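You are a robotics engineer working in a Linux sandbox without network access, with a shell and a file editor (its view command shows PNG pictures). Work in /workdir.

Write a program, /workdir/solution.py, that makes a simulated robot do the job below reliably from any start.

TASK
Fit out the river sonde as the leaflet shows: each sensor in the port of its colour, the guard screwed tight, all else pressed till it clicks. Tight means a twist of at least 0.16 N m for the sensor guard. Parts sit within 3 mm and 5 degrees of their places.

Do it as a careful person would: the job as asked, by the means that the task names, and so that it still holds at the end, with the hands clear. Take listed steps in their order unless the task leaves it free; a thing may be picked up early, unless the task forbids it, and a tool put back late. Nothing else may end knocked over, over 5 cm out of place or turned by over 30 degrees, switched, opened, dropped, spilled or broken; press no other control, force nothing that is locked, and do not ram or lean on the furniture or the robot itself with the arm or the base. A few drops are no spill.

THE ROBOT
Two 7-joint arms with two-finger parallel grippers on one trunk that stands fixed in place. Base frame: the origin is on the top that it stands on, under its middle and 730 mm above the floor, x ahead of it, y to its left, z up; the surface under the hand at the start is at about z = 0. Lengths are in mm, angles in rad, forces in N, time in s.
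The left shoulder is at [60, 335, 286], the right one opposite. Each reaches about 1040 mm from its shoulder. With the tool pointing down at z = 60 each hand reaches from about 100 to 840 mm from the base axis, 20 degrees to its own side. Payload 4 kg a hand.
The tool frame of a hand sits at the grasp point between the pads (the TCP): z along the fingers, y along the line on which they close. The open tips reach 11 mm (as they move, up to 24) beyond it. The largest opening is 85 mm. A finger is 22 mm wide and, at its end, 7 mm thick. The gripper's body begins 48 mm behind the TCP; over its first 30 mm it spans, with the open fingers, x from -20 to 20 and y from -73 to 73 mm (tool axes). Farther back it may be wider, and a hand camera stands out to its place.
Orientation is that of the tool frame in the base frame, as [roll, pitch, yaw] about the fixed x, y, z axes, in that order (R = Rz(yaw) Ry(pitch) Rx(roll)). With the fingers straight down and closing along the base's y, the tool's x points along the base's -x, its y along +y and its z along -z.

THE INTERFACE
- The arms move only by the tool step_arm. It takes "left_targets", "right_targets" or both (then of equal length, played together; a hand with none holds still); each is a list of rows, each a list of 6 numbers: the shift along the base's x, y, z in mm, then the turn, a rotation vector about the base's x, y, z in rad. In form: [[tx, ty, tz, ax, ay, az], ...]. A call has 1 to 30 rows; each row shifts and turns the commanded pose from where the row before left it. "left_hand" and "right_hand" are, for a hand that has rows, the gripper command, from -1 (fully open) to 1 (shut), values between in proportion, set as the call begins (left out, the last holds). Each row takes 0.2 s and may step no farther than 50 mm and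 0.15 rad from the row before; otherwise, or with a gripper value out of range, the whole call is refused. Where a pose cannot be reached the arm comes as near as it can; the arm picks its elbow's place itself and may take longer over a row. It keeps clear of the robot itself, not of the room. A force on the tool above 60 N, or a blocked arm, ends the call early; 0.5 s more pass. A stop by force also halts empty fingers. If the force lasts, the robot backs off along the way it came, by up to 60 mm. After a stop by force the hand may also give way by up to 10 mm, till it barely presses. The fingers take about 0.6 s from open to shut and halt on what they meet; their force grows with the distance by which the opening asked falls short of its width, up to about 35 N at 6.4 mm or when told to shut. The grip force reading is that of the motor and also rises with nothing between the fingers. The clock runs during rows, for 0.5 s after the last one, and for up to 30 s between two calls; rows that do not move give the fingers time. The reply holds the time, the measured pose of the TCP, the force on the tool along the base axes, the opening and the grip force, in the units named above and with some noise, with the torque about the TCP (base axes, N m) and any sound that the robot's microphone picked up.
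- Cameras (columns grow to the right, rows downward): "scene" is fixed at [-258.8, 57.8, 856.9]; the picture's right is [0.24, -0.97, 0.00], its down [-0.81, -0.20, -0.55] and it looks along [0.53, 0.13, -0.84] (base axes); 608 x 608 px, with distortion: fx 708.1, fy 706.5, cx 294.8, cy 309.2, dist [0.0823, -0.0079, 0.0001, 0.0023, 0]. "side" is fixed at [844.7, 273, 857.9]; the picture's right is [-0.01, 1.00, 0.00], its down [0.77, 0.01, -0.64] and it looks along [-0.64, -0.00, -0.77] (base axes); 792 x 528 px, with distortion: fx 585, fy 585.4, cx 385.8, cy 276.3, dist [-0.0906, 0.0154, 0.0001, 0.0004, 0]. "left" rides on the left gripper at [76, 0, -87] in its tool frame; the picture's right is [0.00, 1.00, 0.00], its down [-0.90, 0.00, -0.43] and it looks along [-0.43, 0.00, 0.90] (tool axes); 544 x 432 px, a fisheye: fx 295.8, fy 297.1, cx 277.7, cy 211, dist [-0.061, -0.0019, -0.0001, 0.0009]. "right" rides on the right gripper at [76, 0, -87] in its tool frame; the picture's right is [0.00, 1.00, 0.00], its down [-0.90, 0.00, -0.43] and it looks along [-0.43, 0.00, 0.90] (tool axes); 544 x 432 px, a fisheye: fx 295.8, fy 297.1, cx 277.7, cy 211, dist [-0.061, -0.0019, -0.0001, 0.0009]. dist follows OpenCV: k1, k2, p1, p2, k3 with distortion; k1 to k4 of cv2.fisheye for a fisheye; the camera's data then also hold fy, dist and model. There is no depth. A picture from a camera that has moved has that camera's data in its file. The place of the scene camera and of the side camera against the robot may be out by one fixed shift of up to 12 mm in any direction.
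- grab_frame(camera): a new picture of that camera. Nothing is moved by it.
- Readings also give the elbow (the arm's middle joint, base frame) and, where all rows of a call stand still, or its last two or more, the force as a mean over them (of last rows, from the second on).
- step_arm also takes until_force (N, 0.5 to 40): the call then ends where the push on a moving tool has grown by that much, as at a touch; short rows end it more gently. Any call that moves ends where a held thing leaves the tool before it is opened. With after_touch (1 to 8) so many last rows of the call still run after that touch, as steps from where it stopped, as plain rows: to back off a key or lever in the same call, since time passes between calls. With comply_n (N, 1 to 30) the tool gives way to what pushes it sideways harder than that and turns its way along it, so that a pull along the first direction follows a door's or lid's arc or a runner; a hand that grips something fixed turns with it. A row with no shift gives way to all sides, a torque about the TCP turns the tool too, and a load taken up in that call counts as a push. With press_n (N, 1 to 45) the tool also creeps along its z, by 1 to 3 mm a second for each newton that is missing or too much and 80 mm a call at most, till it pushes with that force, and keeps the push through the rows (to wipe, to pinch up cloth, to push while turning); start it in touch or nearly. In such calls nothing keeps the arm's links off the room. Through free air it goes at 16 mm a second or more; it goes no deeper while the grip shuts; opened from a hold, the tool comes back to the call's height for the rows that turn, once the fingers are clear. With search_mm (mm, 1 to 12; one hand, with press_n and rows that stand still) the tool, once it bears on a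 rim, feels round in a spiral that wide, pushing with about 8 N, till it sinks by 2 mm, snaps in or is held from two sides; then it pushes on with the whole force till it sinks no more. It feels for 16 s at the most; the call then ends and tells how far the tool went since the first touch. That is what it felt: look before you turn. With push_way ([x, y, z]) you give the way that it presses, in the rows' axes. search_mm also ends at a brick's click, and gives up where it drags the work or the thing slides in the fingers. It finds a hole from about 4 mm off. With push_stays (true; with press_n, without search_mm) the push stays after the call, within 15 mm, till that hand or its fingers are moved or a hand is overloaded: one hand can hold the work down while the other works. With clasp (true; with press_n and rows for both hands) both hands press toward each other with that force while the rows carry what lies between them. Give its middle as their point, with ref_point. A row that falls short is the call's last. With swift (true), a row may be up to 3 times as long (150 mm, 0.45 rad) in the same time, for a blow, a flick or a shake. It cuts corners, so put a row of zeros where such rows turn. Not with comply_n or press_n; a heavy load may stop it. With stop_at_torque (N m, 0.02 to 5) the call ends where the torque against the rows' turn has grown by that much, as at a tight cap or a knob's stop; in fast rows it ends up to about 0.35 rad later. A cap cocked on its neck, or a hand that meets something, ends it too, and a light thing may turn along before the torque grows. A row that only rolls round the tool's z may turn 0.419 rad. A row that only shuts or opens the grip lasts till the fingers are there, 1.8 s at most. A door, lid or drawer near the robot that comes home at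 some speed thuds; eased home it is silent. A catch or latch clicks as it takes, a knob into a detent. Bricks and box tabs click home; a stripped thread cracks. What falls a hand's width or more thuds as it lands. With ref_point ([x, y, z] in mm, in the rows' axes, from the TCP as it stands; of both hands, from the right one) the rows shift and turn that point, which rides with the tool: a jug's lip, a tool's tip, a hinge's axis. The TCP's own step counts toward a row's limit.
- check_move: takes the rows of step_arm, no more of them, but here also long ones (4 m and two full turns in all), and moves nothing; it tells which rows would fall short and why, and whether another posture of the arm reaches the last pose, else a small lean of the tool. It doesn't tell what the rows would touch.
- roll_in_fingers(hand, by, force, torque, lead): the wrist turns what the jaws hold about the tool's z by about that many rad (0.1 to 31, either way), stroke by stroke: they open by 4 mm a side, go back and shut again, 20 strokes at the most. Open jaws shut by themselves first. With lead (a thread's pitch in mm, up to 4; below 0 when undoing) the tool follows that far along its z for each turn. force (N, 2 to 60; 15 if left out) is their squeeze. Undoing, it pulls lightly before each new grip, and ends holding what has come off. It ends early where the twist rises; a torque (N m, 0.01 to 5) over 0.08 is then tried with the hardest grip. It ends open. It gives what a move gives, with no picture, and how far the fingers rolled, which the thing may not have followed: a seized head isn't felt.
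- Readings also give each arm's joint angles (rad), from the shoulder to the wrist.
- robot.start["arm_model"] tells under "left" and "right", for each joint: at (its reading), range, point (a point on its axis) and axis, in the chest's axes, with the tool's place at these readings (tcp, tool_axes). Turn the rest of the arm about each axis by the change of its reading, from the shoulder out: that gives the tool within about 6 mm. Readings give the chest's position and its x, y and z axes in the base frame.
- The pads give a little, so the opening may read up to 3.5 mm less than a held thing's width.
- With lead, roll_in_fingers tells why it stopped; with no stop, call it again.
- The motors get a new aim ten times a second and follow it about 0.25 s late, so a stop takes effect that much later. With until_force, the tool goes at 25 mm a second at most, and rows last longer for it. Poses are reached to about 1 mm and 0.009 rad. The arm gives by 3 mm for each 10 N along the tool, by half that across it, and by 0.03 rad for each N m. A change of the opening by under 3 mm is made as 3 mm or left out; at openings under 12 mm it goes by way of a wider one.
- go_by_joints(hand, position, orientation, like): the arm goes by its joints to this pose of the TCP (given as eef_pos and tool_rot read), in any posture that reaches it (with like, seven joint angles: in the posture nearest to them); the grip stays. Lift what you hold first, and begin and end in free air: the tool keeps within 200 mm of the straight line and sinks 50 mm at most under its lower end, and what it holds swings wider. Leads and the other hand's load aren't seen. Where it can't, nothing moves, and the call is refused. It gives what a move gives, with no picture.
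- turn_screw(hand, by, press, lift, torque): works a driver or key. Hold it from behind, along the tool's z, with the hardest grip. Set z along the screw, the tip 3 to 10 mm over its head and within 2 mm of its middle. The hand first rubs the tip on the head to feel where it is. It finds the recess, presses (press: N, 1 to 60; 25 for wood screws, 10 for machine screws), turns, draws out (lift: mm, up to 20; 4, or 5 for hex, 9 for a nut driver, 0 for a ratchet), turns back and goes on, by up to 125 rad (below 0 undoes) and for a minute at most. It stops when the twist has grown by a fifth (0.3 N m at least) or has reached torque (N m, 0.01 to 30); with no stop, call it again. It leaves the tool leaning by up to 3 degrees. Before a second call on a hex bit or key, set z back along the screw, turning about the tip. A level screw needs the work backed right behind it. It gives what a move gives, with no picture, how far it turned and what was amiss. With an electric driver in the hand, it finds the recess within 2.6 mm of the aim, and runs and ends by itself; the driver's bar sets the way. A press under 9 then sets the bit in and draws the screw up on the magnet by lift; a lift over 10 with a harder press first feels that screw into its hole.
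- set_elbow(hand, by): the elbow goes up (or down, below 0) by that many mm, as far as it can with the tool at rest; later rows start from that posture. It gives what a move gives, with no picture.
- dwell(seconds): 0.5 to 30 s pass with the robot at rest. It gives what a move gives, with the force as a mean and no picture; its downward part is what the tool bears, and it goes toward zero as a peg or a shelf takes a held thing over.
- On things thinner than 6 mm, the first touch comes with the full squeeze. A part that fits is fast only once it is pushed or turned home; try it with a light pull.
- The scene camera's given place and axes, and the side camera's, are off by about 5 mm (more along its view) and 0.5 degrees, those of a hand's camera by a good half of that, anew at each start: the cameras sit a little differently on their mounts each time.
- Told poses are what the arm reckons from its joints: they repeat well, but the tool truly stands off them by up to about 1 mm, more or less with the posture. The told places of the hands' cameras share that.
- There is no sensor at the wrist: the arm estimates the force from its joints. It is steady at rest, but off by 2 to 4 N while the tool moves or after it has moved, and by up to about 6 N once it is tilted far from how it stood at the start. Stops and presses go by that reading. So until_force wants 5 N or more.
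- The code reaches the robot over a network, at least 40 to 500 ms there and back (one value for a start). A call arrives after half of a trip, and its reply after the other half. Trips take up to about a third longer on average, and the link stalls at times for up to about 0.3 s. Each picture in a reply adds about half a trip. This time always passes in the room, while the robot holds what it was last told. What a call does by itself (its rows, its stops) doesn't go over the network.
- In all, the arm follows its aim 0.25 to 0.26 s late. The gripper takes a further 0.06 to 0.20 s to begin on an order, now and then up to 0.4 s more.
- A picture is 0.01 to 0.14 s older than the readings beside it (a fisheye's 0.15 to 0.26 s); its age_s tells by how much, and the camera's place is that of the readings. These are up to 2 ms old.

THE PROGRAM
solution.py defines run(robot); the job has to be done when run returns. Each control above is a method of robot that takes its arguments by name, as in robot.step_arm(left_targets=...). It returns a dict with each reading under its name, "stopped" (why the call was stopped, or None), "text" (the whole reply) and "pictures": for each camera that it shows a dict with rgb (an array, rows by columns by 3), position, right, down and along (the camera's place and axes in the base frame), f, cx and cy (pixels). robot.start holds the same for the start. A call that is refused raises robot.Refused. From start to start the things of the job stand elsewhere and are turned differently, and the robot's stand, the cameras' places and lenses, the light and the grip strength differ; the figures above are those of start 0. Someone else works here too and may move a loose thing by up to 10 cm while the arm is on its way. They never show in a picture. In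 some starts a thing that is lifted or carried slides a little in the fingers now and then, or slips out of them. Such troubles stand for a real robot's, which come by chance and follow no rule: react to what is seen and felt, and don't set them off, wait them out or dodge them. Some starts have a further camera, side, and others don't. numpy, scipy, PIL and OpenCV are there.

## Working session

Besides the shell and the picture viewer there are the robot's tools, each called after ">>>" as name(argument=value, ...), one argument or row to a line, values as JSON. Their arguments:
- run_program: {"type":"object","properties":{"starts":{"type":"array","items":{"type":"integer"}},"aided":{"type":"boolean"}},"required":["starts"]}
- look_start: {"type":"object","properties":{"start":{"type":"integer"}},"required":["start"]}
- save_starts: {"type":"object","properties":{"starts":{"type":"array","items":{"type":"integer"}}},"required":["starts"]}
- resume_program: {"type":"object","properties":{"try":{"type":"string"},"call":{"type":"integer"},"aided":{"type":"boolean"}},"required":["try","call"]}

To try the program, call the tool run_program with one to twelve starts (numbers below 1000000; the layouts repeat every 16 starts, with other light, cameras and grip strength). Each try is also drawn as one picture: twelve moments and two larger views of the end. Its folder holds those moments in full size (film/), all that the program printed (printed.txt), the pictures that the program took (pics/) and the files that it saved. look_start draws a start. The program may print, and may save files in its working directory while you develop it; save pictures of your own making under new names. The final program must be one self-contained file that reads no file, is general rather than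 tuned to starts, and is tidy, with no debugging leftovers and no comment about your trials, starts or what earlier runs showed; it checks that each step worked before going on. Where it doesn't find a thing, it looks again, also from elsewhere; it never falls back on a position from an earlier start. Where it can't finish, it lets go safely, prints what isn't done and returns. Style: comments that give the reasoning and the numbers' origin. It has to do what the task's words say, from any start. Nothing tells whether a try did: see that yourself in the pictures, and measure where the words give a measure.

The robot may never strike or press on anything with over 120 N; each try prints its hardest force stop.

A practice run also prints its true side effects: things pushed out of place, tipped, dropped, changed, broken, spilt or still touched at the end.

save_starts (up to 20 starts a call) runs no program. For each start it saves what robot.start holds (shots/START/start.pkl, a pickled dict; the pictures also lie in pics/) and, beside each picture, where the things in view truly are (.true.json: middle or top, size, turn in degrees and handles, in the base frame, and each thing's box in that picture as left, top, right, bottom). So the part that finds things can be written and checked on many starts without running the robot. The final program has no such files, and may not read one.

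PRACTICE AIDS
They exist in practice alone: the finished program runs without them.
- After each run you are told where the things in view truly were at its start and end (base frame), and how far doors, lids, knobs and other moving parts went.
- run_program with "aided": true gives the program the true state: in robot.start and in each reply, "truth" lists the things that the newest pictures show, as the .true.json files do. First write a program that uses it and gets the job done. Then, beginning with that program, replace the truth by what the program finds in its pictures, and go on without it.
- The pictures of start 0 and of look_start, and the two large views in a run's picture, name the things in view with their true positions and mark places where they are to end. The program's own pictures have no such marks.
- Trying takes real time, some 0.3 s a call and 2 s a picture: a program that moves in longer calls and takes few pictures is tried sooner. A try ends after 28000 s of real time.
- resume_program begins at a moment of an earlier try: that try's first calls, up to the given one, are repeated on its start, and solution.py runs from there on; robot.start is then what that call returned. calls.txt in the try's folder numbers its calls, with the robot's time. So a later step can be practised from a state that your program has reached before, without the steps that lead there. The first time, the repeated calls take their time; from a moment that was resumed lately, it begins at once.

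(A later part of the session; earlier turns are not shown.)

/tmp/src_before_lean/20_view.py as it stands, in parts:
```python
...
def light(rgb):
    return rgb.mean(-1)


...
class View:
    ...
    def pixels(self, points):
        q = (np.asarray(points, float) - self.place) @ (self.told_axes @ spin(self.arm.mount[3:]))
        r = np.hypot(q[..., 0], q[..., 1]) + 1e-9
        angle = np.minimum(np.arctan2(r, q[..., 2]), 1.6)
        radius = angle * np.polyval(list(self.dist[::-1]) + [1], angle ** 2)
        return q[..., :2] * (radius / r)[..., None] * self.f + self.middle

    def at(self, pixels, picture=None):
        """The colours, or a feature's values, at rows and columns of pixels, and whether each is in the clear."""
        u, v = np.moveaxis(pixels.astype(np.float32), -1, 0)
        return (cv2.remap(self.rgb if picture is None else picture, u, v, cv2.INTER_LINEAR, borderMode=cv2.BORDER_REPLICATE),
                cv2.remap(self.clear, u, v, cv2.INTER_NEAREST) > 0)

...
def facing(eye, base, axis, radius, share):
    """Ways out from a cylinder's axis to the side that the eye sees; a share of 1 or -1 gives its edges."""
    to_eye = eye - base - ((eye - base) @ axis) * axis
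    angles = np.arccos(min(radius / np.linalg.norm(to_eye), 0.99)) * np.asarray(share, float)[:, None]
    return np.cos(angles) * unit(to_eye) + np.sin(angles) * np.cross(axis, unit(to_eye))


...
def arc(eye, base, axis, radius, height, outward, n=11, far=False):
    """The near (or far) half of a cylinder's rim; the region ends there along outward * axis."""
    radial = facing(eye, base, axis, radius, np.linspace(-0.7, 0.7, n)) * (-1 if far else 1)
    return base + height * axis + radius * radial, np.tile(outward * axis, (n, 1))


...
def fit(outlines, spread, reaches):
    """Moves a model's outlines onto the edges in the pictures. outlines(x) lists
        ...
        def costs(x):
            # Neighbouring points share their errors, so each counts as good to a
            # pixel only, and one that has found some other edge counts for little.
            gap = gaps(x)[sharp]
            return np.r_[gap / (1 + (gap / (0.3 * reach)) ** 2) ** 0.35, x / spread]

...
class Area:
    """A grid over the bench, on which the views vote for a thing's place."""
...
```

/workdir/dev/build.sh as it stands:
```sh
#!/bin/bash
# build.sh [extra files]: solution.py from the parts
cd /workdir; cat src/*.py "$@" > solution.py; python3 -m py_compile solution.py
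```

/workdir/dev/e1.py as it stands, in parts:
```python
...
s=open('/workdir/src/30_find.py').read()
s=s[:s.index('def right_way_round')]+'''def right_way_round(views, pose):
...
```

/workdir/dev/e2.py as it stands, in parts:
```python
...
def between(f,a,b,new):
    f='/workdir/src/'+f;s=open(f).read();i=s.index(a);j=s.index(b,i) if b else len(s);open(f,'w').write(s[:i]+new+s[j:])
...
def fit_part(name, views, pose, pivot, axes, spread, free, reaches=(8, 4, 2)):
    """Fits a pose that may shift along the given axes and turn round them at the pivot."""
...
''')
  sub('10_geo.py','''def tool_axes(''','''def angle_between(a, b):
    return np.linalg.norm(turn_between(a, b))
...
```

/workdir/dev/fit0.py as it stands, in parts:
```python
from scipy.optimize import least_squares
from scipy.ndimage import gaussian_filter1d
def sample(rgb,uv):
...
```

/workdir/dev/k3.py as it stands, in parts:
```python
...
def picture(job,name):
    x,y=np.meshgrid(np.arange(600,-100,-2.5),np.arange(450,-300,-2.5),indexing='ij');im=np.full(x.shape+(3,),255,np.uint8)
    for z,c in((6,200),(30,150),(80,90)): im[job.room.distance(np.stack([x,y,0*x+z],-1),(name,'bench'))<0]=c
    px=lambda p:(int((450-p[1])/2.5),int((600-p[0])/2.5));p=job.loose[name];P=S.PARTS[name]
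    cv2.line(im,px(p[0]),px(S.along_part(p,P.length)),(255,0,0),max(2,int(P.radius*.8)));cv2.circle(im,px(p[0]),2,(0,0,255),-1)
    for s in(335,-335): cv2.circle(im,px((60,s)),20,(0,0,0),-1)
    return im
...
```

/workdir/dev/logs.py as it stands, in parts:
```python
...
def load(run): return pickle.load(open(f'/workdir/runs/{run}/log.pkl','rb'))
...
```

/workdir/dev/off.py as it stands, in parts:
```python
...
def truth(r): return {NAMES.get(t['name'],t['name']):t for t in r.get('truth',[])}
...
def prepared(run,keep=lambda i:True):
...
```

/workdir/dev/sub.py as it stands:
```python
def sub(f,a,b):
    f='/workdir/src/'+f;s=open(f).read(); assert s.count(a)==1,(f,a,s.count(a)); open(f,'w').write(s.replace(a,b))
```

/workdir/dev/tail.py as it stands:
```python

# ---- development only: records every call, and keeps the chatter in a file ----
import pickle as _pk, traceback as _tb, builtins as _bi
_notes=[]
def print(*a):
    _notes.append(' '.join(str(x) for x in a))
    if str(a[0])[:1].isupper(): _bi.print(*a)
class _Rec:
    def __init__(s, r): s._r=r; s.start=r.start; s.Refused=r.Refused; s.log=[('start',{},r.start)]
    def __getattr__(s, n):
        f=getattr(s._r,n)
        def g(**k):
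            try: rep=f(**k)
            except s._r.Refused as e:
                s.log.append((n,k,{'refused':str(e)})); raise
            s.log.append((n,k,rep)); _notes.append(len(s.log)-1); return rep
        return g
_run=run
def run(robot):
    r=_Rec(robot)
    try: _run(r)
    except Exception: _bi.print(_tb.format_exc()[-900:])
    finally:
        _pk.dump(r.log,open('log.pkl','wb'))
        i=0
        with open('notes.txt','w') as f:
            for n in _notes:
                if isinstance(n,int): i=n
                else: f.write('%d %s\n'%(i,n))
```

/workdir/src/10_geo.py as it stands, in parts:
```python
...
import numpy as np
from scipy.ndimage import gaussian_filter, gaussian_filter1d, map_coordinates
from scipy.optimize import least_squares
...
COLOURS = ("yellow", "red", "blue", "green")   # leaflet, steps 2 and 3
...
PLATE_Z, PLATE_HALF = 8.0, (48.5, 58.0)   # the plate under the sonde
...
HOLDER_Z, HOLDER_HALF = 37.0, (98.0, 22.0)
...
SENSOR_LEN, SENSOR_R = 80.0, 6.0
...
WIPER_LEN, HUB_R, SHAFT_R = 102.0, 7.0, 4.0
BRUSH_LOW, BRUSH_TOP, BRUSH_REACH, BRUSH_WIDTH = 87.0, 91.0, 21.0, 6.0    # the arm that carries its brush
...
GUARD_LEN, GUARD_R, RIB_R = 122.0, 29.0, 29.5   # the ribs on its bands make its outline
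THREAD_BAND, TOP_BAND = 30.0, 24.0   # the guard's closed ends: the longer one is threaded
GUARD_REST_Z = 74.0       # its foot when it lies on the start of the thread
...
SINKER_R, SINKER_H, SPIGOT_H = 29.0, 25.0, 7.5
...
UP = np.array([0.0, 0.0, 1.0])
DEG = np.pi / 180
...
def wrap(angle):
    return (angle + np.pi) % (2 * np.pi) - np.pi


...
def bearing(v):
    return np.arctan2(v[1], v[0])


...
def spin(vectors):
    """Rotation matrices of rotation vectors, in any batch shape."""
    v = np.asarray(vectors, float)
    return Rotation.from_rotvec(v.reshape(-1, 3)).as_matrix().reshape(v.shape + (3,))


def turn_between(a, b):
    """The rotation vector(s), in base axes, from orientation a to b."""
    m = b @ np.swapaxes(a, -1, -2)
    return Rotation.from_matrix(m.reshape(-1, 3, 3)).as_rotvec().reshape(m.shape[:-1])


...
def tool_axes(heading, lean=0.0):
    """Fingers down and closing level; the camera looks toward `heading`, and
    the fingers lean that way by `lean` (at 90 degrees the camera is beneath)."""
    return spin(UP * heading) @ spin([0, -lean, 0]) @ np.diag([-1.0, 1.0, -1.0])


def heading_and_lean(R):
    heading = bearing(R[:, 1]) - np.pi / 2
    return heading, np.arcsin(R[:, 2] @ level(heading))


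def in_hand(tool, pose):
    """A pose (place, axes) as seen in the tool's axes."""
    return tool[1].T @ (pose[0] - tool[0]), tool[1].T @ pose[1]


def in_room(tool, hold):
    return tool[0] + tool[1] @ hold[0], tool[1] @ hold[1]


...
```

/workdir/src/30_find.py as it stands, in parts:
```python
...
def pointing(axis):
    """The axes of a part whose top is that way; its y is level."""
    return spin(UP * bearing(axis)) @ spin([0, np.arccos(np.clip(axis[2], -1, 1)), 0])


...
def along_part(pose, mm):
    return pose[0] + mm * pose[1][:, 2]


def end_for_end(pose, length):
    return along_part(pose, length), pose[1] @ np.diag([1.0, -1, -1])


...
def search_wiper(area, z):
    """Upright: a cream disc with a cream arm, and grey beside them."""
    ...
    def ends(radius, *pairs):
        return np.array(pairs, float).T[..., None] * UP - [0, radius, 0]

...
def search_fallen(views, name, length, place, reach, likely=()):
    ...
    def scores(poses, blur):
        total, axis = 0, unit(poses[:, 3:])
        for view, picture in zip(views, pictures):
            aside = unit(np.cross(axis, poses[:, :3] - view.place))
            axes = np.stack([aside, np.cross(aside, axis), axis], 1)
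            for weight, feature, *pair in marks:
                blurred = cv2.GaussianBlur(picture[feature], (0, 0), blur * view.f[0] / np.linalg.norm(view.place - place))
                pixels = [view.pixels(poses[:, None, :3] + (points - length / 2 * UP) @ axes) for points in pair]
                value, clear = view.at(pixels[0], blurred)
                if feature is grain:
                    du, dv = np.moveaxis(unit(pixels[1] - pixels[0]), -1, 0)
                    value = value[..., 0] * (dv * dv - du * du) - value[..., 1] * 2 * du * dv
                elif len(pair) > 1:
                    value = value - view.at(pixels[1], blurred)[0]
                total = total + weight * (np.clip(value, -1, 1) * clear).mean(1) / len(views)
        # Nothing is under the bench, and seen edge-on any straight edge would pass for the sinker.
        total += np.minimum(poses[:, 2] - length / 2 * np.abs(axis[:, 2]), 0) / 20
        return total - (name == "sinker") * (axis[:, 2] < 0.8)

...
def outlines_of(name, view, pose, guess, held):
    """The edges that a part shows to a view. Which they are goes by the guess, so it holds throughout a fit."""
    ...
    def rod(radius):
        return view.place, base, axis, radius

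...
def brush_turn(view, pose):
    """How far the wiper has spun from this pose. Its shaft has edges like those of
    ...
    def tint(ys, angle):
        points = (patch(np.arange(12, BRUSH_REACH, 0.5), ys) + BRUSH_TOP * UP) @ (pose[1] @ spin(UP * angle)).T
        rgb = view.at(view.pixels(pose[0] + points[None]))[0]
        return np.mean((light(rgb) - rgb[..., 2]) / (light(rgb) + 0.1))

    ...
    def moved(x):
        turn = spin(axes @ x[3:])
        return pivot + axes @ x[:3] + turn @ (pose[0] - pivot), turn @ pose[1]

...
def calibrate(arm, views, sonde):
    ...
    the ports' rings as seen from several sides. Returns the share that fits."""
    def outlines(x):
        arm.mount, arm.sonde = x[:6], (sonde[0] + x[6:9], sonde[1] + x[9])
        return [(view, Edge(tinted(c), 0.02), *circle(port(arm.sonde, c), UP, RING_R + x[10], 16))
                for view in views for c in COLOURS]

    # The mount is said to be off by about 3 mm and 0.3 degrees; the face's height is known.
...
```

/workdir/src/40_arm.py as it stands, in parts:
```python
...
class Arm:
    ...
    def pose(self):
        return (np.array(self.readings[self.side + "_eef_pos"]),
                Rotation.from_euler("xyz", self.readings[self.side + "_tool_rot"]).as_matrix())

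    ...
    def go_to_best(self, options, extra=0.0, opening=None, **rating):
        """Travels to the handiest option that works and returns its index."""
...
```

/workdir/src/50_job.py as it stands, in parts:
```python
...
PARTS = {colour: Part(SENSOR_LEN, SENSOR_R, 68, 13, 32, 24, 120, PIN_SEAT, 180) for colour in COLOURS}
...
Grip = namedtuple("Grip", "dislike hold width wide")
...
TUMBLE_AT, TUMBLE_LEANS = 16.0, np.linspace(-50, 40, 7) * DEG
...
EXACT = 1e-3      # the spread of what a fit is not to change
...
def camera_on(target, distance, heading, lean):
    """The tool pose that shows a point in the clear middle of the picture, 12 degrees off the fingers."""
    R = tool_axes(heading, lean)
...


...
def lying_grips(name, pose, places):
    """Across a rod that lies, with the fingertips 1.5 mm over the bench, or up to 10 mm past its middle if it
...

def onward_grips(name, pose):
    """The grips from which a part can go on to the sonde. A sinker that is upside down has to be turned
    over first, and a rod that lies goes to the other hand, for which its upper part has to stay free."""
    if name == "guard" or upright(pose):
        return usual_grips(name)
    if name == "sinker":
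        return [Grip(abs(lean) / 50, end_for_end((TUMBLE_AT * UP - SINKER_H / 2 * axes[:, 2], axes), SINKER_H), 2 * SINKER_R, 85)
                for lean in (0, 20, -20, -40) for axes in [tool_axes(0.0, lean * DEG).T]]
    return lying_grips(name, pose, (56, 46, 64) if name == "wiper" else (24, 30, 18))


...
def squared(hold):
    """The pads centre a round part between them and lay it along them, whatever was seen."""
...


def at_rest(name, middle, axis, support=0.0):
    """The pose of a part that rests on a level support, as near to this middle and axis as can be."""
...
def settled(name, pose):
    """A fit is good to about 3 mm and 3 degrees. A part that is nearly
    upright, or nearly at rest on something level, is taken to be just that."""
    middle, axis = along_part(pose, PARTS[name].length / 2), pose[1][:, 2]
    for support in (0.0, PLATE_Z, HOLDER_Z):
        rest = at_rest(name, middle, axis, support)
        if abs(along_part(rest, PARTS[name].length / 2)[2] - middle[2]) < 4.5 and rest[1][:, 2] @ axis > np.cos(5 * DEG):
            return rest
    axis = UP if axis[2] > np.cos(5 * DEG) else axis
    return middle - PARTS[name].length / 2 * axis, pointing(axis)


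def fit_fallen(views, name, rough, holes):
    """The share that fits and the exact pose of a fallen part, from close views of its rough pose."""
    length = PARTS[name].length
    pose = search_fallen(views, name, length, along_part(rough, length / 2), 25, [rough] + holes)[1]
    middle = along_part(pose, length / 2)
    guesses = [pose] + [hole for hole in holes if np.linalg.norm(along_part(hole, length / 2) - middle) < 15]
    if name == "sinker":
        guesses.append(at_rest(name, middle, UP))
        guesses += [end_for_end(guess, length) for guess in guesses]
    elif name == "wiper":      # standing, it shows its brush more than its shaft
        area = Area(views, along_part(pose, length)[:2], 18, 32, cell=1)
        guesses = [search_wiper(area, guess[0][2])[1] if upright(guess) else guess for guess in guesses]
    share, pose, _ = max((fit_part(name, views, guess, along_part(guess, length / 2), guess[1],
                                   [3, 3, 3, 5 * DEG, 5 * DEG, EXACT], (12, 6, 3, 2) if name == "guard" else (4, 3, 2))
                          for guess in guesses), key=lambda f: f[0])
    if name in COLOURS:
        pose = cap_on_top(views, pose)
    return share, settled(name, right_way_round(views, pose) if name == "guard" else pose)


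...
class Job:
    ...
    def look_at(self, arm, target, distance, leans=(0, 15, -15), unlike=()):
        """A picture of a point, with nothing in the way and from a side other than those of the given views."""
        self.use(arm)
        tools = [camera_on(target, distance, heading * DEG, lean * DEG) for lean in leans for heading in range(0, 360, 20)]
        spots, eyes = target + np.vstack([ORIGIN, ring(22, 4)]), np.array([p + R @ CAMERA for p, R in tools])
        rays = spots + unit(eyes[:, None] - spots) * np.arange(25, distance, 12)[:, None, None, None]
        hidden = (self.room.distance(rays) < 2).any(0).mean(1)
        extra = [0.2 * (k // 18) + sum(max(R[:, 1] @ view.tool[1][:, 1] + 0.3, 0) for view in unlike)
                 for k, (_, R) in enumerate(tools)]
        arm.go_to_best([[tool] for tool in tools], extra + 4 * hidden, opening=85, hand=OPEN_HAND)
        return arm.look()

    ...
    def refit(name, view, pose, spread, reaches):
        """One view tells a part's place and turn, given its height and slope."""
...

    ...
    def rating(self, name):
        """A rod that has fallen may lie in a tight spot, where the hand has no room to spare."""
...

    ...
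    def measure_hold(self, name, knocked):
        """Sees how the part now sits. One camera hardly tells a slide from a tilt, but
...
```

```bash
cd /workdir/dev; export OMP_NUM_THREADS=1; mkdir -p /tmp/c35; cat > t35.py <<'EOF'
"collects the wiper's views: hover, close, held"
from off import *
import os,pickle
from multiprocessing import Pool
def one(run):
    f=f'/workdir/runs/{run}/log.pkl'
    if not os.path.exists(f) or os.path.getsize(f)>2.5e8 or not os.path.exists(f'/workdir/runs/{run}/notes.txt'): return
    N=[l.split(None,3) for l in open(f'/workdir/runs/{run}/notes.txt')]
    K=[k for k,l in enumerate(N) if l[1:3]==['hold','wiper']]
    if not K: return
    k=K[0];c=max(j for j in range(k) if N[j][1:3]==['close','wiper']);s=max(j for j in range(c) if N[j][1:3]==['sight','wiper'])
    idx=[int(N[j][0]) for j in (s,c,k)]
    L,V,J=prepared(run,lambda i:i in idx)
    W=[v for v in V if v.i in idx]
    side=W[0].arm.side
    g=[i for i in range(idx[1],idx[2]) if L[i][1].get(side+'_hand')==1.0][0]
    r=L[g-1][2];tool=(np.array(r[side+'_eef_pos']),Rot.from_euler('xyz',r[side+'_tool_rot']).as_matrix())
    import re
    base=np.array(re.search(r'\[(.*?)\]',N[s][3]).group(1).split(),float)
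    for v in W: v.rd=None
    pickle.dump((run,W,tool,base),open(f'/tmp/c35/{run}.pkl','wb'))
if __name__=='__main__':
    with Pool(2) as p: p.map(one,[r for r in sorted(os.listdir('/workdir/runs')) if r[:3] in('022','023','024','025','031')],1)
EOF
time python3 t35.py; ls /tmp/c35 | wc -l
cat > t36.py <<'EOF'
from off import *
import pickle
from multiprocessing import Pool
def spin_of(tool,pose): return (S.wrap(S.bearing(pose[1][:,0])-S.heading_and_lean(tool[1])[0]+np.pi))/S.DEG
def one(f):
    run,W,tool,base=pickle.load(open(f,'rb'))
    a=S.Area([W[0]],base[:2],18,32,cell=1)
    s1,p=S.Job.refit('wiper',W[0],S.search_wiper(a,base[2])[1],6,(6,3,2));h=spin_of(tool,p)
    s2,p=S.Job.refit('wiper',W[1],p,2,(4,3,2));c=spin_of(tool,p)
    v=W[2];hold=S.squared(S.in_hand(tool,p));pose=S.in_room(v.tool,hold)
    J=S.Job.__new__(S.Job);J.arm=types.SimpleNamespace(look=lambda:v,opening=14);J.grip=S.Grip(0,hold,14,36);S.print=lambda *a:0
    bt=S.brush_turn(v,pose)/S.DEG
    J.measure_hold('wiper',False)
    m=spin_of(v.tool,S.in_room(v.tool,J.hold))
    t=v.truth.get('wiper');tr=None if not t else (t['yaw']+90-S.heading_and_lean(v.tool[1])[0]/S.DEG+360)%360-180
    return f"{run:14s} hover {h:6.1f} close {c:6.1f} brush {c+bt:6.1f} held {m:6.1f} truth {tr if tr is None else round(tr,1)}"
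if __name__=='__main__':
    with Pool(2) as p:
        for r in p.imap(one,sorted(glob.glob('/tmp/c35/*'))): print(r,flush=True)
EOF
python3 t36.py
```

```text
27
022_start30    hover  -12.3 close  -11.3 brush   -9.3 held  -10.9 truth -11.4
022_start35    hover  -11.9 close  -11.3 brush   -9.3 held  -10.1 truth -10.4
022_start48    hover  -10.8 close  -11.1 brush   -9.1 held  -11.0 truth -10.4
022_start50    hover  -14.4 close  -11.4 brush  -12.4 held  -12.7 truth -12.7
023_start0     hover  -11.2 close  -11.2 brush   -8.2 held  -10.3 truth -9.8
023_start1     hover  -13.6 close  -11.9 brush   -9.9 held  -12.5 truth -11.0
023_start4     hover  -12.9 close  -11.2 brush   -9.2 held  -11.2 truth -11.1
023_start5     hover  -13.2 close  -11.1 brush   -8.1 held  -10.3 truth -11.1
024_start7     hover  -11.3 close  -11.1 brush   -7.1 held   -9.8 truth -11.5
025_start52    hover  -10.7 close  -11.0 brush   -7.0 held   -9.6 truth None
025_start53    hover  -12.5 close  -11.2 brush   -7.2 held   -9.9 truth None
025_start54    hover  -12.4 close  -11.6 brush  -10.6 held  -12.0 truth None
025_start55    hover  -12.0 close  -11.5 brush   -6.5 held   -9.0 truth None
025_start56    hover  -12.8 close  -11.7 brush   -8.7 held  -10.6 truth None
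025_start57    hover  -12.2 close  -11.3 brush   -7.3 held  -10.3 truth None
025_start58    hover  -10.2 close  -11.0 brush   -6.0 held   -1.5 truth None
025_start59    hover  -10.3 close  -11.2 brush   -8.2 held   -9.7 truth None
025_start60    hover  -12.2 close  -11.3 brush   -8.3 held   -9.6 truth None
025_start61    hover  -12.5 close  -11.4 brush  -10.4 held  -12.4 truth None
025_start62    hover  -12.8 close  -11.2 brush  -10.2 held  -10.9 truth None
025_start63    hover  -11.1 close  -10.9 brush   -9.9 held  -10.4 truth None
031_start10    hover   -9.7 close   -9.8 brush   -7.8 held   -7.2 truth -7.2
031_start13    hover  -12.4 close  -11.2 brush   -8.2 held  -11.8 truth -10.6
031_start14    hover  -12.8 close  -11.0 brush   -8.0 held   -9.9 truth -10.7
031_start15    hover  -13.0 close  -11.2 brush   -8.2 held   -9.6 truth -10.2
031_start4     hover  -10.4 close  -11.1 brush  -10.1 held  -10.5 truth -9.8
031_start6     hover  -13.2 close  -11.5 brush   -4.5 held   -6.9 truth -7.9
real	1m5.890s
user	2m3.514s
sys	0m2.764s
```

```bash
cd /workdir/dev; export OMP_NUM_THREADS=1; cat > /tmp/ed.py <<'EOF'
import sys; sys.path.insert(0,'/workdir/dev')
from sub import sub
from e2 import between
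F='50_job.py'
between(F,'''        fits = []
        for slide in (0, -4''','''        print("hold"''','''        fits = []
        for slide in (0, -4, 4, -8, 8):
            slid = pose[0] + slide * axes[:, 2], pose[1]
            for turn in (0.0, brush_turn(view, slid)) if name == "wiper" else (0.0,):
                guess = slid[0], pose[1] @ spin(UP * turn)
                share, found, x = fit_part(name, [view], guess, pivot, axes, spread, reaches, held=True)
                # It most likely sits as it was taken: each mm or degree of change takes 1 % more of the outline.
                fits.append((share - 0.01 * (abs(slide + x[2]) + abs(turn + x[5]) / DEG), found, x + [0, 0, slide, 0, 0, turn]))
        share, found, x = max(fits, key=lambda f: f[0])
''')
EOF
python3 /tmp/ed.py; ./build.sh; cat > t36.py <<'EOF'
from off import *
import pickle
from multiprocessing import Pool
def spin_of(tool,pose): return (S.wrap(S.bearing(pose[1][:,0])-S.heading_and_lean(tool[1])[0]+np.pi))/S.DEG
def one(f):
    run,W,tool,base=pickle.load(open(f,'rb'))
    a=S.Area([W[0]],base[:2],18,32,cell=1)
    s1,p=S.Job.refit('wiper',W[0],S.search_wiper(a,base[2])[1],6,(6,3,2));h=spin_of(tool,p)
    s2,p=S.Job.refit('wiper',W[1],p,2,(4,3,2));c=spin_of(tool,p)
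    v=W[2];out=[]
    for d in (0,-11,11,-22,22):
        hold=S.squared(S.in_hand(tool,(p[0],p[1]@S.spin(S.UP*d*S.DEG))));N=[]
        J=S.Job.__new__(S.Job);J.arm=types.SimpleNamespace(look=lambda:v,opening=14);J.grip=S.Grip(0,hold,14,36);S.print=lambda *a:N.append(a);J.hold=hold
        J.measure_hold('wiper',False)
        out.append(f"{spin_of(v.tool,S.in_room(v.tool,J.hold)):6.1f} ({N[0][2]:.2f})")
    t=v.truth.get('wiper');tr=None if not t else (t['yaw']+90-S.heading_and_lean(v.tool[1])[0]/S.DEG+360)%360-180
    return f"{run:14s} {' '.join(out)} truth {tr if tr is None else round(tr,1)}"
if __name__=='__main__':
    with Pool(2) as p:
        for r in p.imap(one,sorted(glob.glob('/tmp/c35/*'))): print(r,flush=True)
EOF
python3 t36.py
```

```text
022_start30     -10.9 (0.89)  -10.9 (0.78)  -10.9 (0.79)  -10.9 (0.67)  -10.9 (0.68) truth -11.4
022_start35     -10.1 (0.66)  -10.1 (0.55)  -10.1 (0.58)  -10.1 (0.44)  -10.1 (0.47) truth -10.4
022_start48     -11.0 (0.76)  -11.0 (0.65)  -11.0 (0.66)  -11.0 (0.54)  -11.0 (0.55) truth -10.4
022_start50     -12.7 (0.86)  -12.7 (0.77)  -12.7 (0.75)  -12.7 (0.66)  -12.7 (0.64) truth -12.7
023_start0      -10.3 (0.78)  -10.3 (0.67)  -10.3 (0.69)  -10.3 (0.56)  -10.3 (0.58) truth -9.8
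023_start1      -12.5 (0.85)  -12.5 (0.75)  -12.5 (0.74)  -12.5 (0.64)  -12.5 (0.63) truth -11.0
023_start4      -11.2 (0.82)  -11.2 (0.71)  -11.2 (0.71)  -11.2 (0.60)  -11.2 (0.60) truth -11.1
023_start5      -10.3 (0.86)  -10.3 (0.75)  -10.3 (0.76)  -10.3 (0.64)  -10.3 (0.65) truth -11.1
024_start7       -9.8 (0.82)   -9.8 (0.71)   -9.8 (0.74)   -9.8 (0.60)   -9.8 (0.63) truth -11.5
025_start52      -9.6 (0.77)   -9.6 (0.66)   -9.6 (0.68)   -9.6 (0.55)   -9.6 (0.57) truth None
025_start53      -9.9 (0.72)   -9.9 (0.61)   -9.9 (0.64)   -9.9 (0.50)   -9.9 (0.53) truth None
025_start54     -12.0 (0.79)  -12.0 (0.69)  -12.0 (0.68)  -12.0 (0.58)  -12.0 (0.57) truth None
025_start55      -9.0 (0.75)   -9.0 (0.64)   -9.0 (0.69)   -9.0 (0.53)   -9.0 (0.58) truth None
025_start56     -10.6 (0.66)  -10.6 (0.55)  -10.6 (0.58)  -10.6 (0.44)  -10.6 (0.47) truth None
025_start57     -10.3 (0.85)  -10.3 (0.74)  -10.3 (0.76)  -10.3 (0.63)  -10.3 (0.65) truth None
025_start58     -11.4 (0.89)  -11.5 (0.79)   -1.5 (0.62)  -39.0 (0.35)   -1.5 (0.51) truth None
025_start59      -9.7 (0.78)   -9.7 (0.67)   -9.7 (0.70)   -9.7 (0.56)   -9.7 (0.59) truth None
025_start60      -9.6 (0.88)   -9.6 (0.77)   -9.6 (0.80)   -9.6 (0.66)   -9.6 (0.69) truth None
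025_start61     -12.4 (0.78)  -12.4 (0.69)  -12.4 (0.67)  -12.4 (0.58)  -12.4 (0.56) truth None
025_start62     -10.9 (0.92)  -10.9 (0.81)  -10.9 (0.81)  -10.9 (0.70)  -10.9 (0.70) truth None
025_start63     -10.4 (0.88)  -10.4 (0.77)  -10.4 (0.78)  -10.4 (0.66)  -10.4 (0.67) truth None
031_start10      -7.2 (0.79)   -7.2 (0.68)   -7.2 (0.74)   -7.2 (0.57)   -7.2 (0.63) truth -7.2
031_start13     -11.8 (0.52)  -11.8 (0.42)  -11.8 (0.41)  -11.8 (0.31)    8.7 (0.32) truth -10.6
031_start14     -10.0 (0.87)   -9.9 (0.76)   -9.9 (0.78)   -9.9 (0.65)   -9.9 (0.67) truth -10.7
031_start15      -9.6 (0.88)   -9.6 (0.77)   -9.6 (0.80)   -9.6 (0.66)   -9.6 (0.69) truth -10.2
031_start4      -10.5 (0.77)  -10.5 (0.66)  -10.5 (0.67)  -10.5 (0.55)  -10.5 (0.56) truth -9.8
031_start6       -6.9 (0.67)   -6.9 (0.56)   -7.0 (0.67)   -6.9 (0.45)   -6.9 (0.54) truth -7.9
```

```bash
cd /workdir; cat > src/00_head.py <<'EOF'
"""Fits out the river sonde as its leaflet shows.

The order is the leaflet's: the yellow, red, blue and green sensors into the ports of
their colours; the wiper into the middle, its brush between red and yellow; the guard,
long band down, screwed tight; the sinker pressed onto the guard.

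The hand cameras find the bench's things, and each arm measures the ports for itself,
which also tells how its camera sits on its mount. Each part is then looked at again
just before it is gripped, measured in the fingers, lowered into its place by touch and
pushed till its click is heard. The guard is turned till the twist is well over the one
asked, and is then seen to sit on the sonde's shoulder.

A part that has been moved, or has slipped out of the fingers, is sought anew. If it
can't go on from where it lies, it is drawn out, set aside, turned over or passed to
the other hand.

Lengths are in mm, angles in rad and forces in N, all in the robot's base frame.
"""
EOF
cat > dev/final.sh <<'EOF'
#!/bin/bash
# the finished program: the parts without their development prints
cd /workdir; cat src/*.py | grep -v -E '^\s*print\("[a-z]' > solution.py; python3 -m py_compile solution.py
EOF
chmod +x dev/final.sh; dev/final.sh; grep -n "print(" solution.py; awk 'length>120 {print FILENAME":"FNR": "length}' src/*.py | tr '\n' ' '; cat > dev/lint.py <<'EOF'
import ast,re,collections
src=open('/workdir/solution.py').read();T=ast.parse(src)
words=collections.Counter(re.findall(r'\w+',src))
for n in ast.walk(T):
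    if isinstance(n,(ast.FunctionDef,ast.ClassDef)) and words[n.name]<2: print('unused def',n.name)
    if isinstance(n,ast.FunctionDef):
        st={x.id for x in ast.walk(n) if isinstance(x,ast.Name) and isinstance(x.ctx,ast.Store)}|{a.arg for a in n.args.args}
        ld={x.id for x in ast.walk(n) if isinstance(x,ast.Name) and isinstance(x.ctx,ast.Load)}
        u=st-ld-{'_','self'}
        if u: print('unused in',n.name,u)
    if isinstance(n,ast.Attribute) and isinstance(n.ctx,ast.Store) and words[n.attr]<2: print('unused attr',n.attr)
for n in T.body:
    for x in ast.walk(n) if isinstance(n,ast.Assign) else []:
        if isinstance(x,ast.Name) and isinstance(x.ctx,ast.Store) and words[x.id]<2: print('unused const',x.id)
    if isinstance(n,(ast.Import,ast.ImportFrom)):
        for a in n.names:
            if words[a.asname or a.name]<2: print('unused import',a.name)
EOF
echo; python3 dev/lint.py
```

```text
2001:                print("Trouble:", trouble)
2033:        print("Stopped:", trouble)
2035:    print("Not fitted: " + ", ".join(left) if left else "The sonde is fitted out.")
src/20_view.py:88: 125 src/30_find.py:148: 129 src/30_find.py:156: 125 src/30_find.py:171: 123 src/30_find.py:195: 125 src/30_find.py:214: 131 src/30_find.py:218: 123 src/30_find.py:240: 121 src/30_find.py:252: 124 src/30_find.py:261: 123 src/30_find.py:283: 132 src/30_find.py:296: 121 src/40_arm.py:96: 126 src/40_arm.py:316: 129 src/50_job.py:78: 121 src/50_job.py:108: 129 src/50_job.py:120: 125 src/50_job.py:147: 121 src/50_job.py:213: 123 src/50_job.py:397: 131 src/50_job.py:487: 133 src/50_job.py:491: 126 src/50_job.py:663: 125 src/50_job.py:671: 128 
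unused import gaussian_filter
unused import map_coordinates
unused const THREAD_BAND
```

```bash
cd /workdir; awk 'length>120 {print FILENAME":"FNR":\n"$0}' src/*.py
```

```text
src/20_view.py:88:
        return (cv2.remap(self.rgb if picture is None else picture, u, v, cv2.INTER_LINEAR, borderMode=cv2.BORDER_REPLICATE),
src/30_find.py:148:
        return [(0.55, tint, *sides(2, 11, 33, 71)), (0.25, tint, *ends(5, (33, 24), (71, 79))), (0.2, dark, *ends(5, (78, 21)))]
src/30_find.py:156:
    return [(1.0, grain, rim, rim + np.cross(UP, radial)), (-0.7, patterned, (rim - np.tile([[8], [16]], (10, 1)) * radial))]
src/30_find.py:171:
                blurred = cv2.GaussianBlur(picture[feature], (0, 0), blur * view.f[0] / np.linalg.norm(view.place - place))
src/30_find.py:195:
        poses = np.vstack([best] + [best + random.normal(0, scatter, best.shape) / [1, 1, 1, 40, 40, 40] for _ in range(15)])
src/30_find.py:214:
        lines.append((sleeve, arc(*rod(SENSOR_R), low, -1)) if free else (black, arc(*rod(SENSOR_R), SENSOR_LEN, 1, 22, far=True)))
src/30_find.py:218:
        lines = [(steel, flanks(*rod(SHAFT_R), 14, 78, 12)), (hub, arc(*rod(HUB_R), BRUSH_LOW, -1, far=along < BRUSH_LOW))]
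src/30_find.py:240:
        lines = [(steel, circle(base + height * axis, axis, radius, 48)), (steel, arc(*rod(SINKER_R), SPIGOT_H, -1, 15))]
src/30_find.py:252:
    return max(np.arange(-40, 41) * DEG, key=lambda a: tint(np.linspace(-2.5, 2.5, 7), a) - tint([-4.5, -3.5, 3.5, 4.5], a))
src/30_find.py:261:
    x, share = fit(lambda x: [o for view in views for o in outlines_of(name, view, moved(x), pose, held)], spread, reaches)
src/30_find.py:283:
        spots = [view.pixels(cap + SENSOR_R * facing(view.place, cap, axis, SENSOR_R, np.linspace(-0.4, 0.4, 7))) for view in views]
src/30_find.py:296:
            band, between = (surface[:, None] + (end + inward * s[:, None]) * axis for s in (np.r_[19:23], np.r_[26:29]))
src/40_arm.py:96:
SHUT_HAND = np.array(CAMERA_BALLS + [[0, y, -40, 19] for y in (-24, 0, 24)] + [[0, y, -68, 20] for y in (-45, -22, 0, 22, 45)]
src/40_arm.py:316:
        even = np.vstack([np.linspace(a, b, int(np.abs(b - a).max() / 0.15) + 2) for a, b in zip([self.q] + stations, stations)])
src/50_job.py:78:
        ways = [(lean, x, 0) for lean in (0, 15, -15, 30, -30) for x in ((0, 4, -4, 7, -7) if name in COLOURS else (0,))]
src/50_job.py:108:
        return [Grip(abs(lean) / 50, end_for_end((TUMBLE_AT * UP - SINKER_H / 2 * axes[:, 2], axes), SINKER_H), 2 * SINKER_R, 85)
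src/50_job.py:120:
    return lying_grips(name, pose, (46, 56, 38, 66, 30, 22, 14) if name == "wiper" else (40, 47, 33, 54, 26, 61, 68, 18, 75))
src/50_job.py:147:
        if abs(along_part(rest, PARTS[name].length / 2)[2] - middle[2]) < 4.5 and rest[1][:, 2] @ axis > np.cos(5 * DEG):
src/50_job.py:213:
        tools = [camera_on(target, distance, heading * DEG, lean * DEG) for lean in leans for heading in range(0, 360, 20)]
src/50_job.py:397:
        share, pose = max((self.refit(name, view, guess, 6, (14, 8, 4, 2) if name == "guard" else (6, 3, 2)) for guess in guesses),
src/50_job.py:487:
        for arm in sorted(filter(plans.get, plans), key=lambda arm: min(way[0] for way in plans[arm]) + 0.4 * (arm is not self.arm)):
src/50_job.py:491:
                return plans[arm][arm.go_to_best(options, np.array(extra), opening, other_q=arm.other.q, **self.rating(name))]
src/50_job.py:663:
            spread, reaches = [0.3, 0.4, 3, EXACT, (5 if knocked else 1) * DEG, 0.3 if name == "wiper" else EXACT], (5, 3, 2)
src/50_job.py:671:
                fits.append((share - 0.01 * (abs(slide + x[2]) + abs(turn + x[5]) / DEG), found, x + [0, 0, slide, 0, 0, turn]))
```

```bash
cd /workdir/dev; cat > /tmp/ed.py <<'EOF'
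import sys; sys.path.insert(0,'/workdir/dev')
from sub import sub
from e2 import between
sub('10_geo.py','import gaussian_filter, gaussian_filter1d, map_coordinates','import gaussian_filter1d')
sub('10_geo.py',"THREAD_BAND, TOP_BAND = 30.0, 24.0   # the guard's closed ends: the longer one is threaded","TOP_BAND = 24.0           # the guard's shorter closed end; the threaded one is 30 long")
sub('20_view.py','''        return (cv2.remap(self.rgb if picture is None else picture, u, v, cv2.INTER_LINEAR, borderMode=cv2.BORDER_REPLICATE),
''','''        picture = self.rgb if picture is None else picture
        return (cv2.remap(picture, u, v, cv2.INTER_LINEAR, borderMode=cv2.BORDER_REPLICATE),
''')
F='30_find.py'
sub(F,'''(0.25, tint, *ends(5, (33, 24), (71, 79))), (0.2, dark, *ends(5, (78, 21)))]''','''(0.25, tint, *ends(5, (33, 24), (71, 79))),
                (0.2, dark, *ends(5, (78, 21)))]''')
sub(F,'''    return [(1.0, grain, rim, rim + np.cross(UP, radial)), (-0.7, patterned, (rim - np.tile([[8], [16]], (10, 1)) * radial))]''',
'''    face = rim - np.tile([[8], [16]], (10, 1)) * radial
    return [(1.0, grain, rim, rim + np.cross(UP, radial)), (-0.7, patterned, face)]''')
sub(F,'''            for weight, feature, *pair in marks:
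                blurred = cv2.GaussianBlur(picture[feature], (0, 0), blur * view.f[0] / np.linalg.norm(view.place - place))
''','''            pixels_per_mm = view.f[0] / np.linalg.norm(view.place - place)
            for weight, feature, *pair in marks:
                blurred = cv2.GaussianBlur(picture[feature], (0, 0), blur * pixels_per_mm)
''')
sub(F,'''        poses = np.vstack([best] + [best + random.normal(0, scatter, best.shape) / [1, 1, 1, 40, 40, 40] for _ in range(15)])
''','''        steps = random.normal(0, scatter, (15, keep, 6)) / [1, 1, 1, 40, 40, 40]
        poses = np.vstack([best, *(best + steps)])
''')
sub(F,'''        lines.append((sleeve, arc(*rod(SENSOR_R), low, -1)) if free else (black, arc(*rod(SENSOR_R), SENSOR_LEN, 1, 22, far=True)))
''','''        lines.append((sleeve, arc(*rod(SENSOR_R), low, -1)) if free else
                     (black, arc(*rod(SENSOR_R), SENSOR_LEN, 1, 22, far=True)))
''')
sub(F,'''14, 78, 12)), (hub, arc(*rod(HUB_R), BRUSH_LOW''','''14, 78, 12)),
                 (hub, arc(*rod(HUB_R), BRUSH_LOW''')
sub(F,'''radius, 48)), (steel, arc(''','''radius, 48)),
                 (steel, arc(''')
sub(F,'''    return max(np.arange(-40, 41) * DEG, key=lambda a: tint(np.linspace(-2.5, 2.5, 7), a) - tint([-4.5, -3.5, 3.5, 4.5], a))
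''','''    on, beside = np.linspace(-2.5, 2.5, 7), [-4.5, -3.5, 3.5, 4.5]
    return max(np.arange(-40, 41) * DEG, key=lambda angle: tint(on, angle) - tint(beside, angle))
''')
sub(F,'''    x, share = fit(lambda x: [o for view in views for o in outlines_of(name, view, moved(x), pose, held)], spread, reaches)
''','''    def outlines(x):
        return [outline for view in views for outline in outlines_of(name, view, moved(x), pose, held)]

    x, share = fit(outlines, spread, reaches)
''')
sub(F,'''        spots = [view.pixels(cap + SENSOR_R * facing(view.place, cap, axis, SENSOR_R, np.linspace(-0.4, 0.4, 7))) for view in views]
        return sum(np.log(light(view.at(pixels[None])[0]) + 0.05).mean() for view, pixels in zip(views, spots))
''','''        total = 0
        for view in views:
            surface = cap + SENSOR_R * facing(view.place, cap, axis, SENSOR_R, np.linspace(-0.4, 0.4, 7))
            total += np.log(light(view.at(view.pixels(surface[None]))[0]) + 0.05).mean()
        return total
''')
sub(F,'''            band, between = (surface[:, None] + (end + inward * s[:, None]) * axis for s in (np.r_[19:23], np.r_[26:29]))
            band, between = (np.log(light(view.at(view.pixels(p))[0]) + 0.1).mean(1) for p in (band, between))
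''','''            strips = (surface[:, None] + (end + inward * s[:, None]) * axis for s in (np.r_[19:23], np.r_[26:29]))
            band, between = (np.log(light(view.at(view.pixels(strip))[0]) + 0.1).mean(1) for strip in strips)
''')
F='40_arm.py'
sub(F,'''for y in (-24, 0, 24)] + [[0, y, -68, 20] for y in (-45, -22, 0, 22, 45)]
''','''for y in (-24, 0, 24)]
                     + [[0, y, -68, 20] for y in (-45, -22, 0, 22, 45)]
''')
sub(F,'''        even = np.vstack([np.linspace(a, b, int(np.abs(b - a).max() / 0.15) + 2) for a, b in zip([self.q] + stations, stations)])
''','''        legs = zip([self.q] + stations, stations)
        even = np.vstack([np.linspace(a, b, int(np.abs(b - a).max() / 0.15) + 2) for a, b in legs])
''')
F='50_job.py'
sub(F,'''        ways = [(lean, x, 0) for lean in (0, 15, -15, 30, -30) for x in ((0, 4, -4, 7, -7) if name in COLOURS else (0,))]
''','''        offsets = (0, 4, -4, 7, -7) if name in COLOURS else (0,)
        ways = [(lean, x, 0) for lean in (0, 15, -15, 30, -30) for x in offsets]
''')
sub(F,'''    if name == "sinker":
        return [Grip(abs(lean) / 50, end_for_end((TUMBLE_AT * UP - SINKER_H / 2 * axes[:, 2], axes), SINKER_H), 2 * SINKER_R, 85)
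                for lean in (0, 20, -20, -40) for axes in [tool_axes(0.0, lean * DEG).T]]
''','''    if name == "sinker":
        return tumbling_grips()
''')
sub(F,'''def onward_grips(''','''def tumbling_grips():
    """Round the middle of a sinker that is upside down."""
    for lean in (0, 20, -20, -40):
        axes = tool_axes(0.0, lean * DEG).T
        hold = end_for_end((TUMBLE_AT * UP - SINKER_H / 2 * axes[:, 2], axes), SINKER_H)
        yield Grip(abs(lean) / 50, hold, 2 * SINKER_R, 85)


def onward_grips(''')
sub(F,'''    return lying_grips(name, pose, (46, 56, 38, 66, 30, 22, 14) if name == "wiper" else (40, 47, 33, 54, 26, 61, 68, 18, 75))
''','''    places = (46, 56, 38, 66, 30, 22, 14) if name == "wiper" else (40, 47, 33, 54, 26, 61, 68, 18, 75)
    return lying_grips(name, pose, places)
''')
between(F,'''    middle, axis = along_part(pose, PARTS[name].length / 2), pose[1][:, 2]
    for support''','def fit_fallen','''    half = PARTS[name].length / 2
    middle, axis = along_part(pose, half), pose[1][:, 2]
    for support in (0.0, PLATE_Z, HOLDER_Z):
        rest = at_rest(name, middle, axis, support)
        if abs(along_part(rest, half)[2] - middle[2]) < 4.5 and rest[1][:, 2] @ axis > np.cos(5 * DEG):
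            return rest
    axis = UP if axis[2] > np.cos(5 * DEG) else axis
    return middle - half * axis, pointing(axis)


''')
sub(F,'''        tools = [camera_on(target, distance, heading * DEG, lean * DEG) for lean in leans for heading in range(0, 360, 20)]
''','''        headings = np.arange(0, 360, 20) * DEG
        tools = [camera_on(target, distance, heading, lean * DEG) for lean in leans for heading in headings]
''')
sub(F,"0.2 * (k // 18) +","0.2 * (k // len(headings)) +")
sub(F,'''        share, pose = max((self.refit(name, view, guess, 6, (14, 8, 4, 2) if name == "guard" else (6, 3, 2)) for guess in guesses),
                          key=lambda f: f[0])
''','''        reaches = (14, 8, 4, 2) if name == "guard" else (6, 3, 2)
        share, pose = max((self.refit(name, view, guess, 6, reaches) for guess in guesses), key=lambda f: f[0])
''')
sub(F,'''        for arm in sorted(filter(plans.get, plans), key=lambda arm: min(way[0] for way in plans[arm]) + 0.4 * (arm is not self.arm)):
''','''        costs = {arm: min(way[0] for way in ways) + 0.4 * (arm is not self.arm) for arm, ways in plans.items() if ways}
        for arm in sorted(costs, key=costs.get):
''')
sub(F,'''                return plans[arm][arm.go_to_best(options, np.array(extra), opening, other_q=arm.other.q, **self.rating(name))]
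''','''                best = arm.go_to_best(options, np.array(extra), opening, other_q=arm.other.q, **self.rating(name))
                return plans[arm][best]
''')
sub(F,'''            spread, reaches = [0.3, 0.4, 3, EXACT, (5 if knocked else 1) * DEG, 0.3 if name == "wiper" else EXACT], (5, 3, 2)
''','''            tilt, roll = (5 if knocked else 1) * DEG, 0.3 if name == "wiper" else EXACT
            spread, reaches = [0.3, 0.4, 3, EXACT, tilt, roll], (5, 3, 2)
''')
sub(F,'''                fits.append((share - 0.01 * (abs(slide + x[2]) + abs(turn + x[5]) / DEG), found, x + [0, 0, slide, 0, 0, turn]))
        share, found, x = max(fits, key=lambda f: f[0])
        print("hold", name, round(share, 2), x[:3].round(1), (x[3:] / DEG).round(1))
''','''                fits.append((share - 0.01 * (abs(slide + x[2]) + abs(turn + x[5]) / DEG), found))
        share, found = max(fits, key=lambda f: f[0])
        print("hold", name, round(share, 2), ((found[0] - pose[0]) @ axes).round(1), (turn_between(pose[1], found[1]) @ axes / DEG).round(1))
''')
EOF
python3 /tmp/ed.py; ./final.sh; python3 lint.py; awk 'length>120 {print FILENAME":"FNR":\n"$0}' ../solution.py; ./build.sh; export OMP_NUM_THREADS=1; python3 t36.py | head -5; ls /tmp/c32 | wc -l; python3 t32.py | grep -c -E "BAD|miss"
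```

```text
022_start30     -10.9 (0.89)  -10.9 (0.78)  -10.9 (0.79)  -10.9 (0.67)  -10.9 (0.68) truth -11.4
022_start35     -10.1 (0.66)  -10.1 (0.55)  -10.1 (0.58)  -10.1 (0.44)  -10.1 (0.47) truth -10.4
022_start48     -11.0 (0.76)  -11.0 (0.65)  -11.0 (0.66)  -11.0 (0.54)  -11.0 (0.55) truth -10.4
022_start50     -12.7 (0.86)  -12.7 (0.77)  -12.7 (0.75)  -12.7 (0.66)  -12.7 (0.64) truth -12.7
023_start0      -10.3 (0.78)  -10.3 (0.67)  -10.3 (0.69)  -10.3 (0.56)  -10.3 (0.58) truth -9.8
37
4
Traceback (most recent call last):
  File "/workdir/dev/t36.py", line 20, in <module>
    for r in p.imap(one,sorted(glob.glob('/tmp/c35/*'))): print(r,flush=True)
                                                          ~~~~~^^^^^^^^^^^^^^
BrokenPipeError: [Errno 32] Broken pipe
Exception ignored on flushing sys.stdout:
BrokenPipeError: [Errno 32] Broken pipe
```

```bash
cd /workdir/dev; export OMP_NUM_THREADS=1; python3 t32.py | grep -E "BAD|miss|wiper"
```

```text
024_start3 378 wiper tilt 88 score 0.00 share 0.59 err 7.5 [273.2   6.4   5.6] [0.76 0.65 0.04]miss
024_start3 429 wiper tilt 88 score 0.00 share 0.76 err 7.4 [273.    6.2   5.6] [0.76 0.65 0.04]BAD
024_start7 393 wiper tilt 88 score 0.00 share 0.70 err 7.0 [409.6 197.2   5.6] [1.   0.02 0.04]BAD
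027_start8 30 red tilt 99 score 0.00 share 0.23 err 26.2 [254.6 181.7  16.3] [ 0.49 -0.26  0.83]miss
```

```bash
cd /workdir; dev/build.sh dev/tail.py; cp solution.py dev/versions/032.py; du -sh runs; df -h /workdir | tail -1
```

```text
6.5G	runs
/dev/vda        252G   11G   72G  13% /
```

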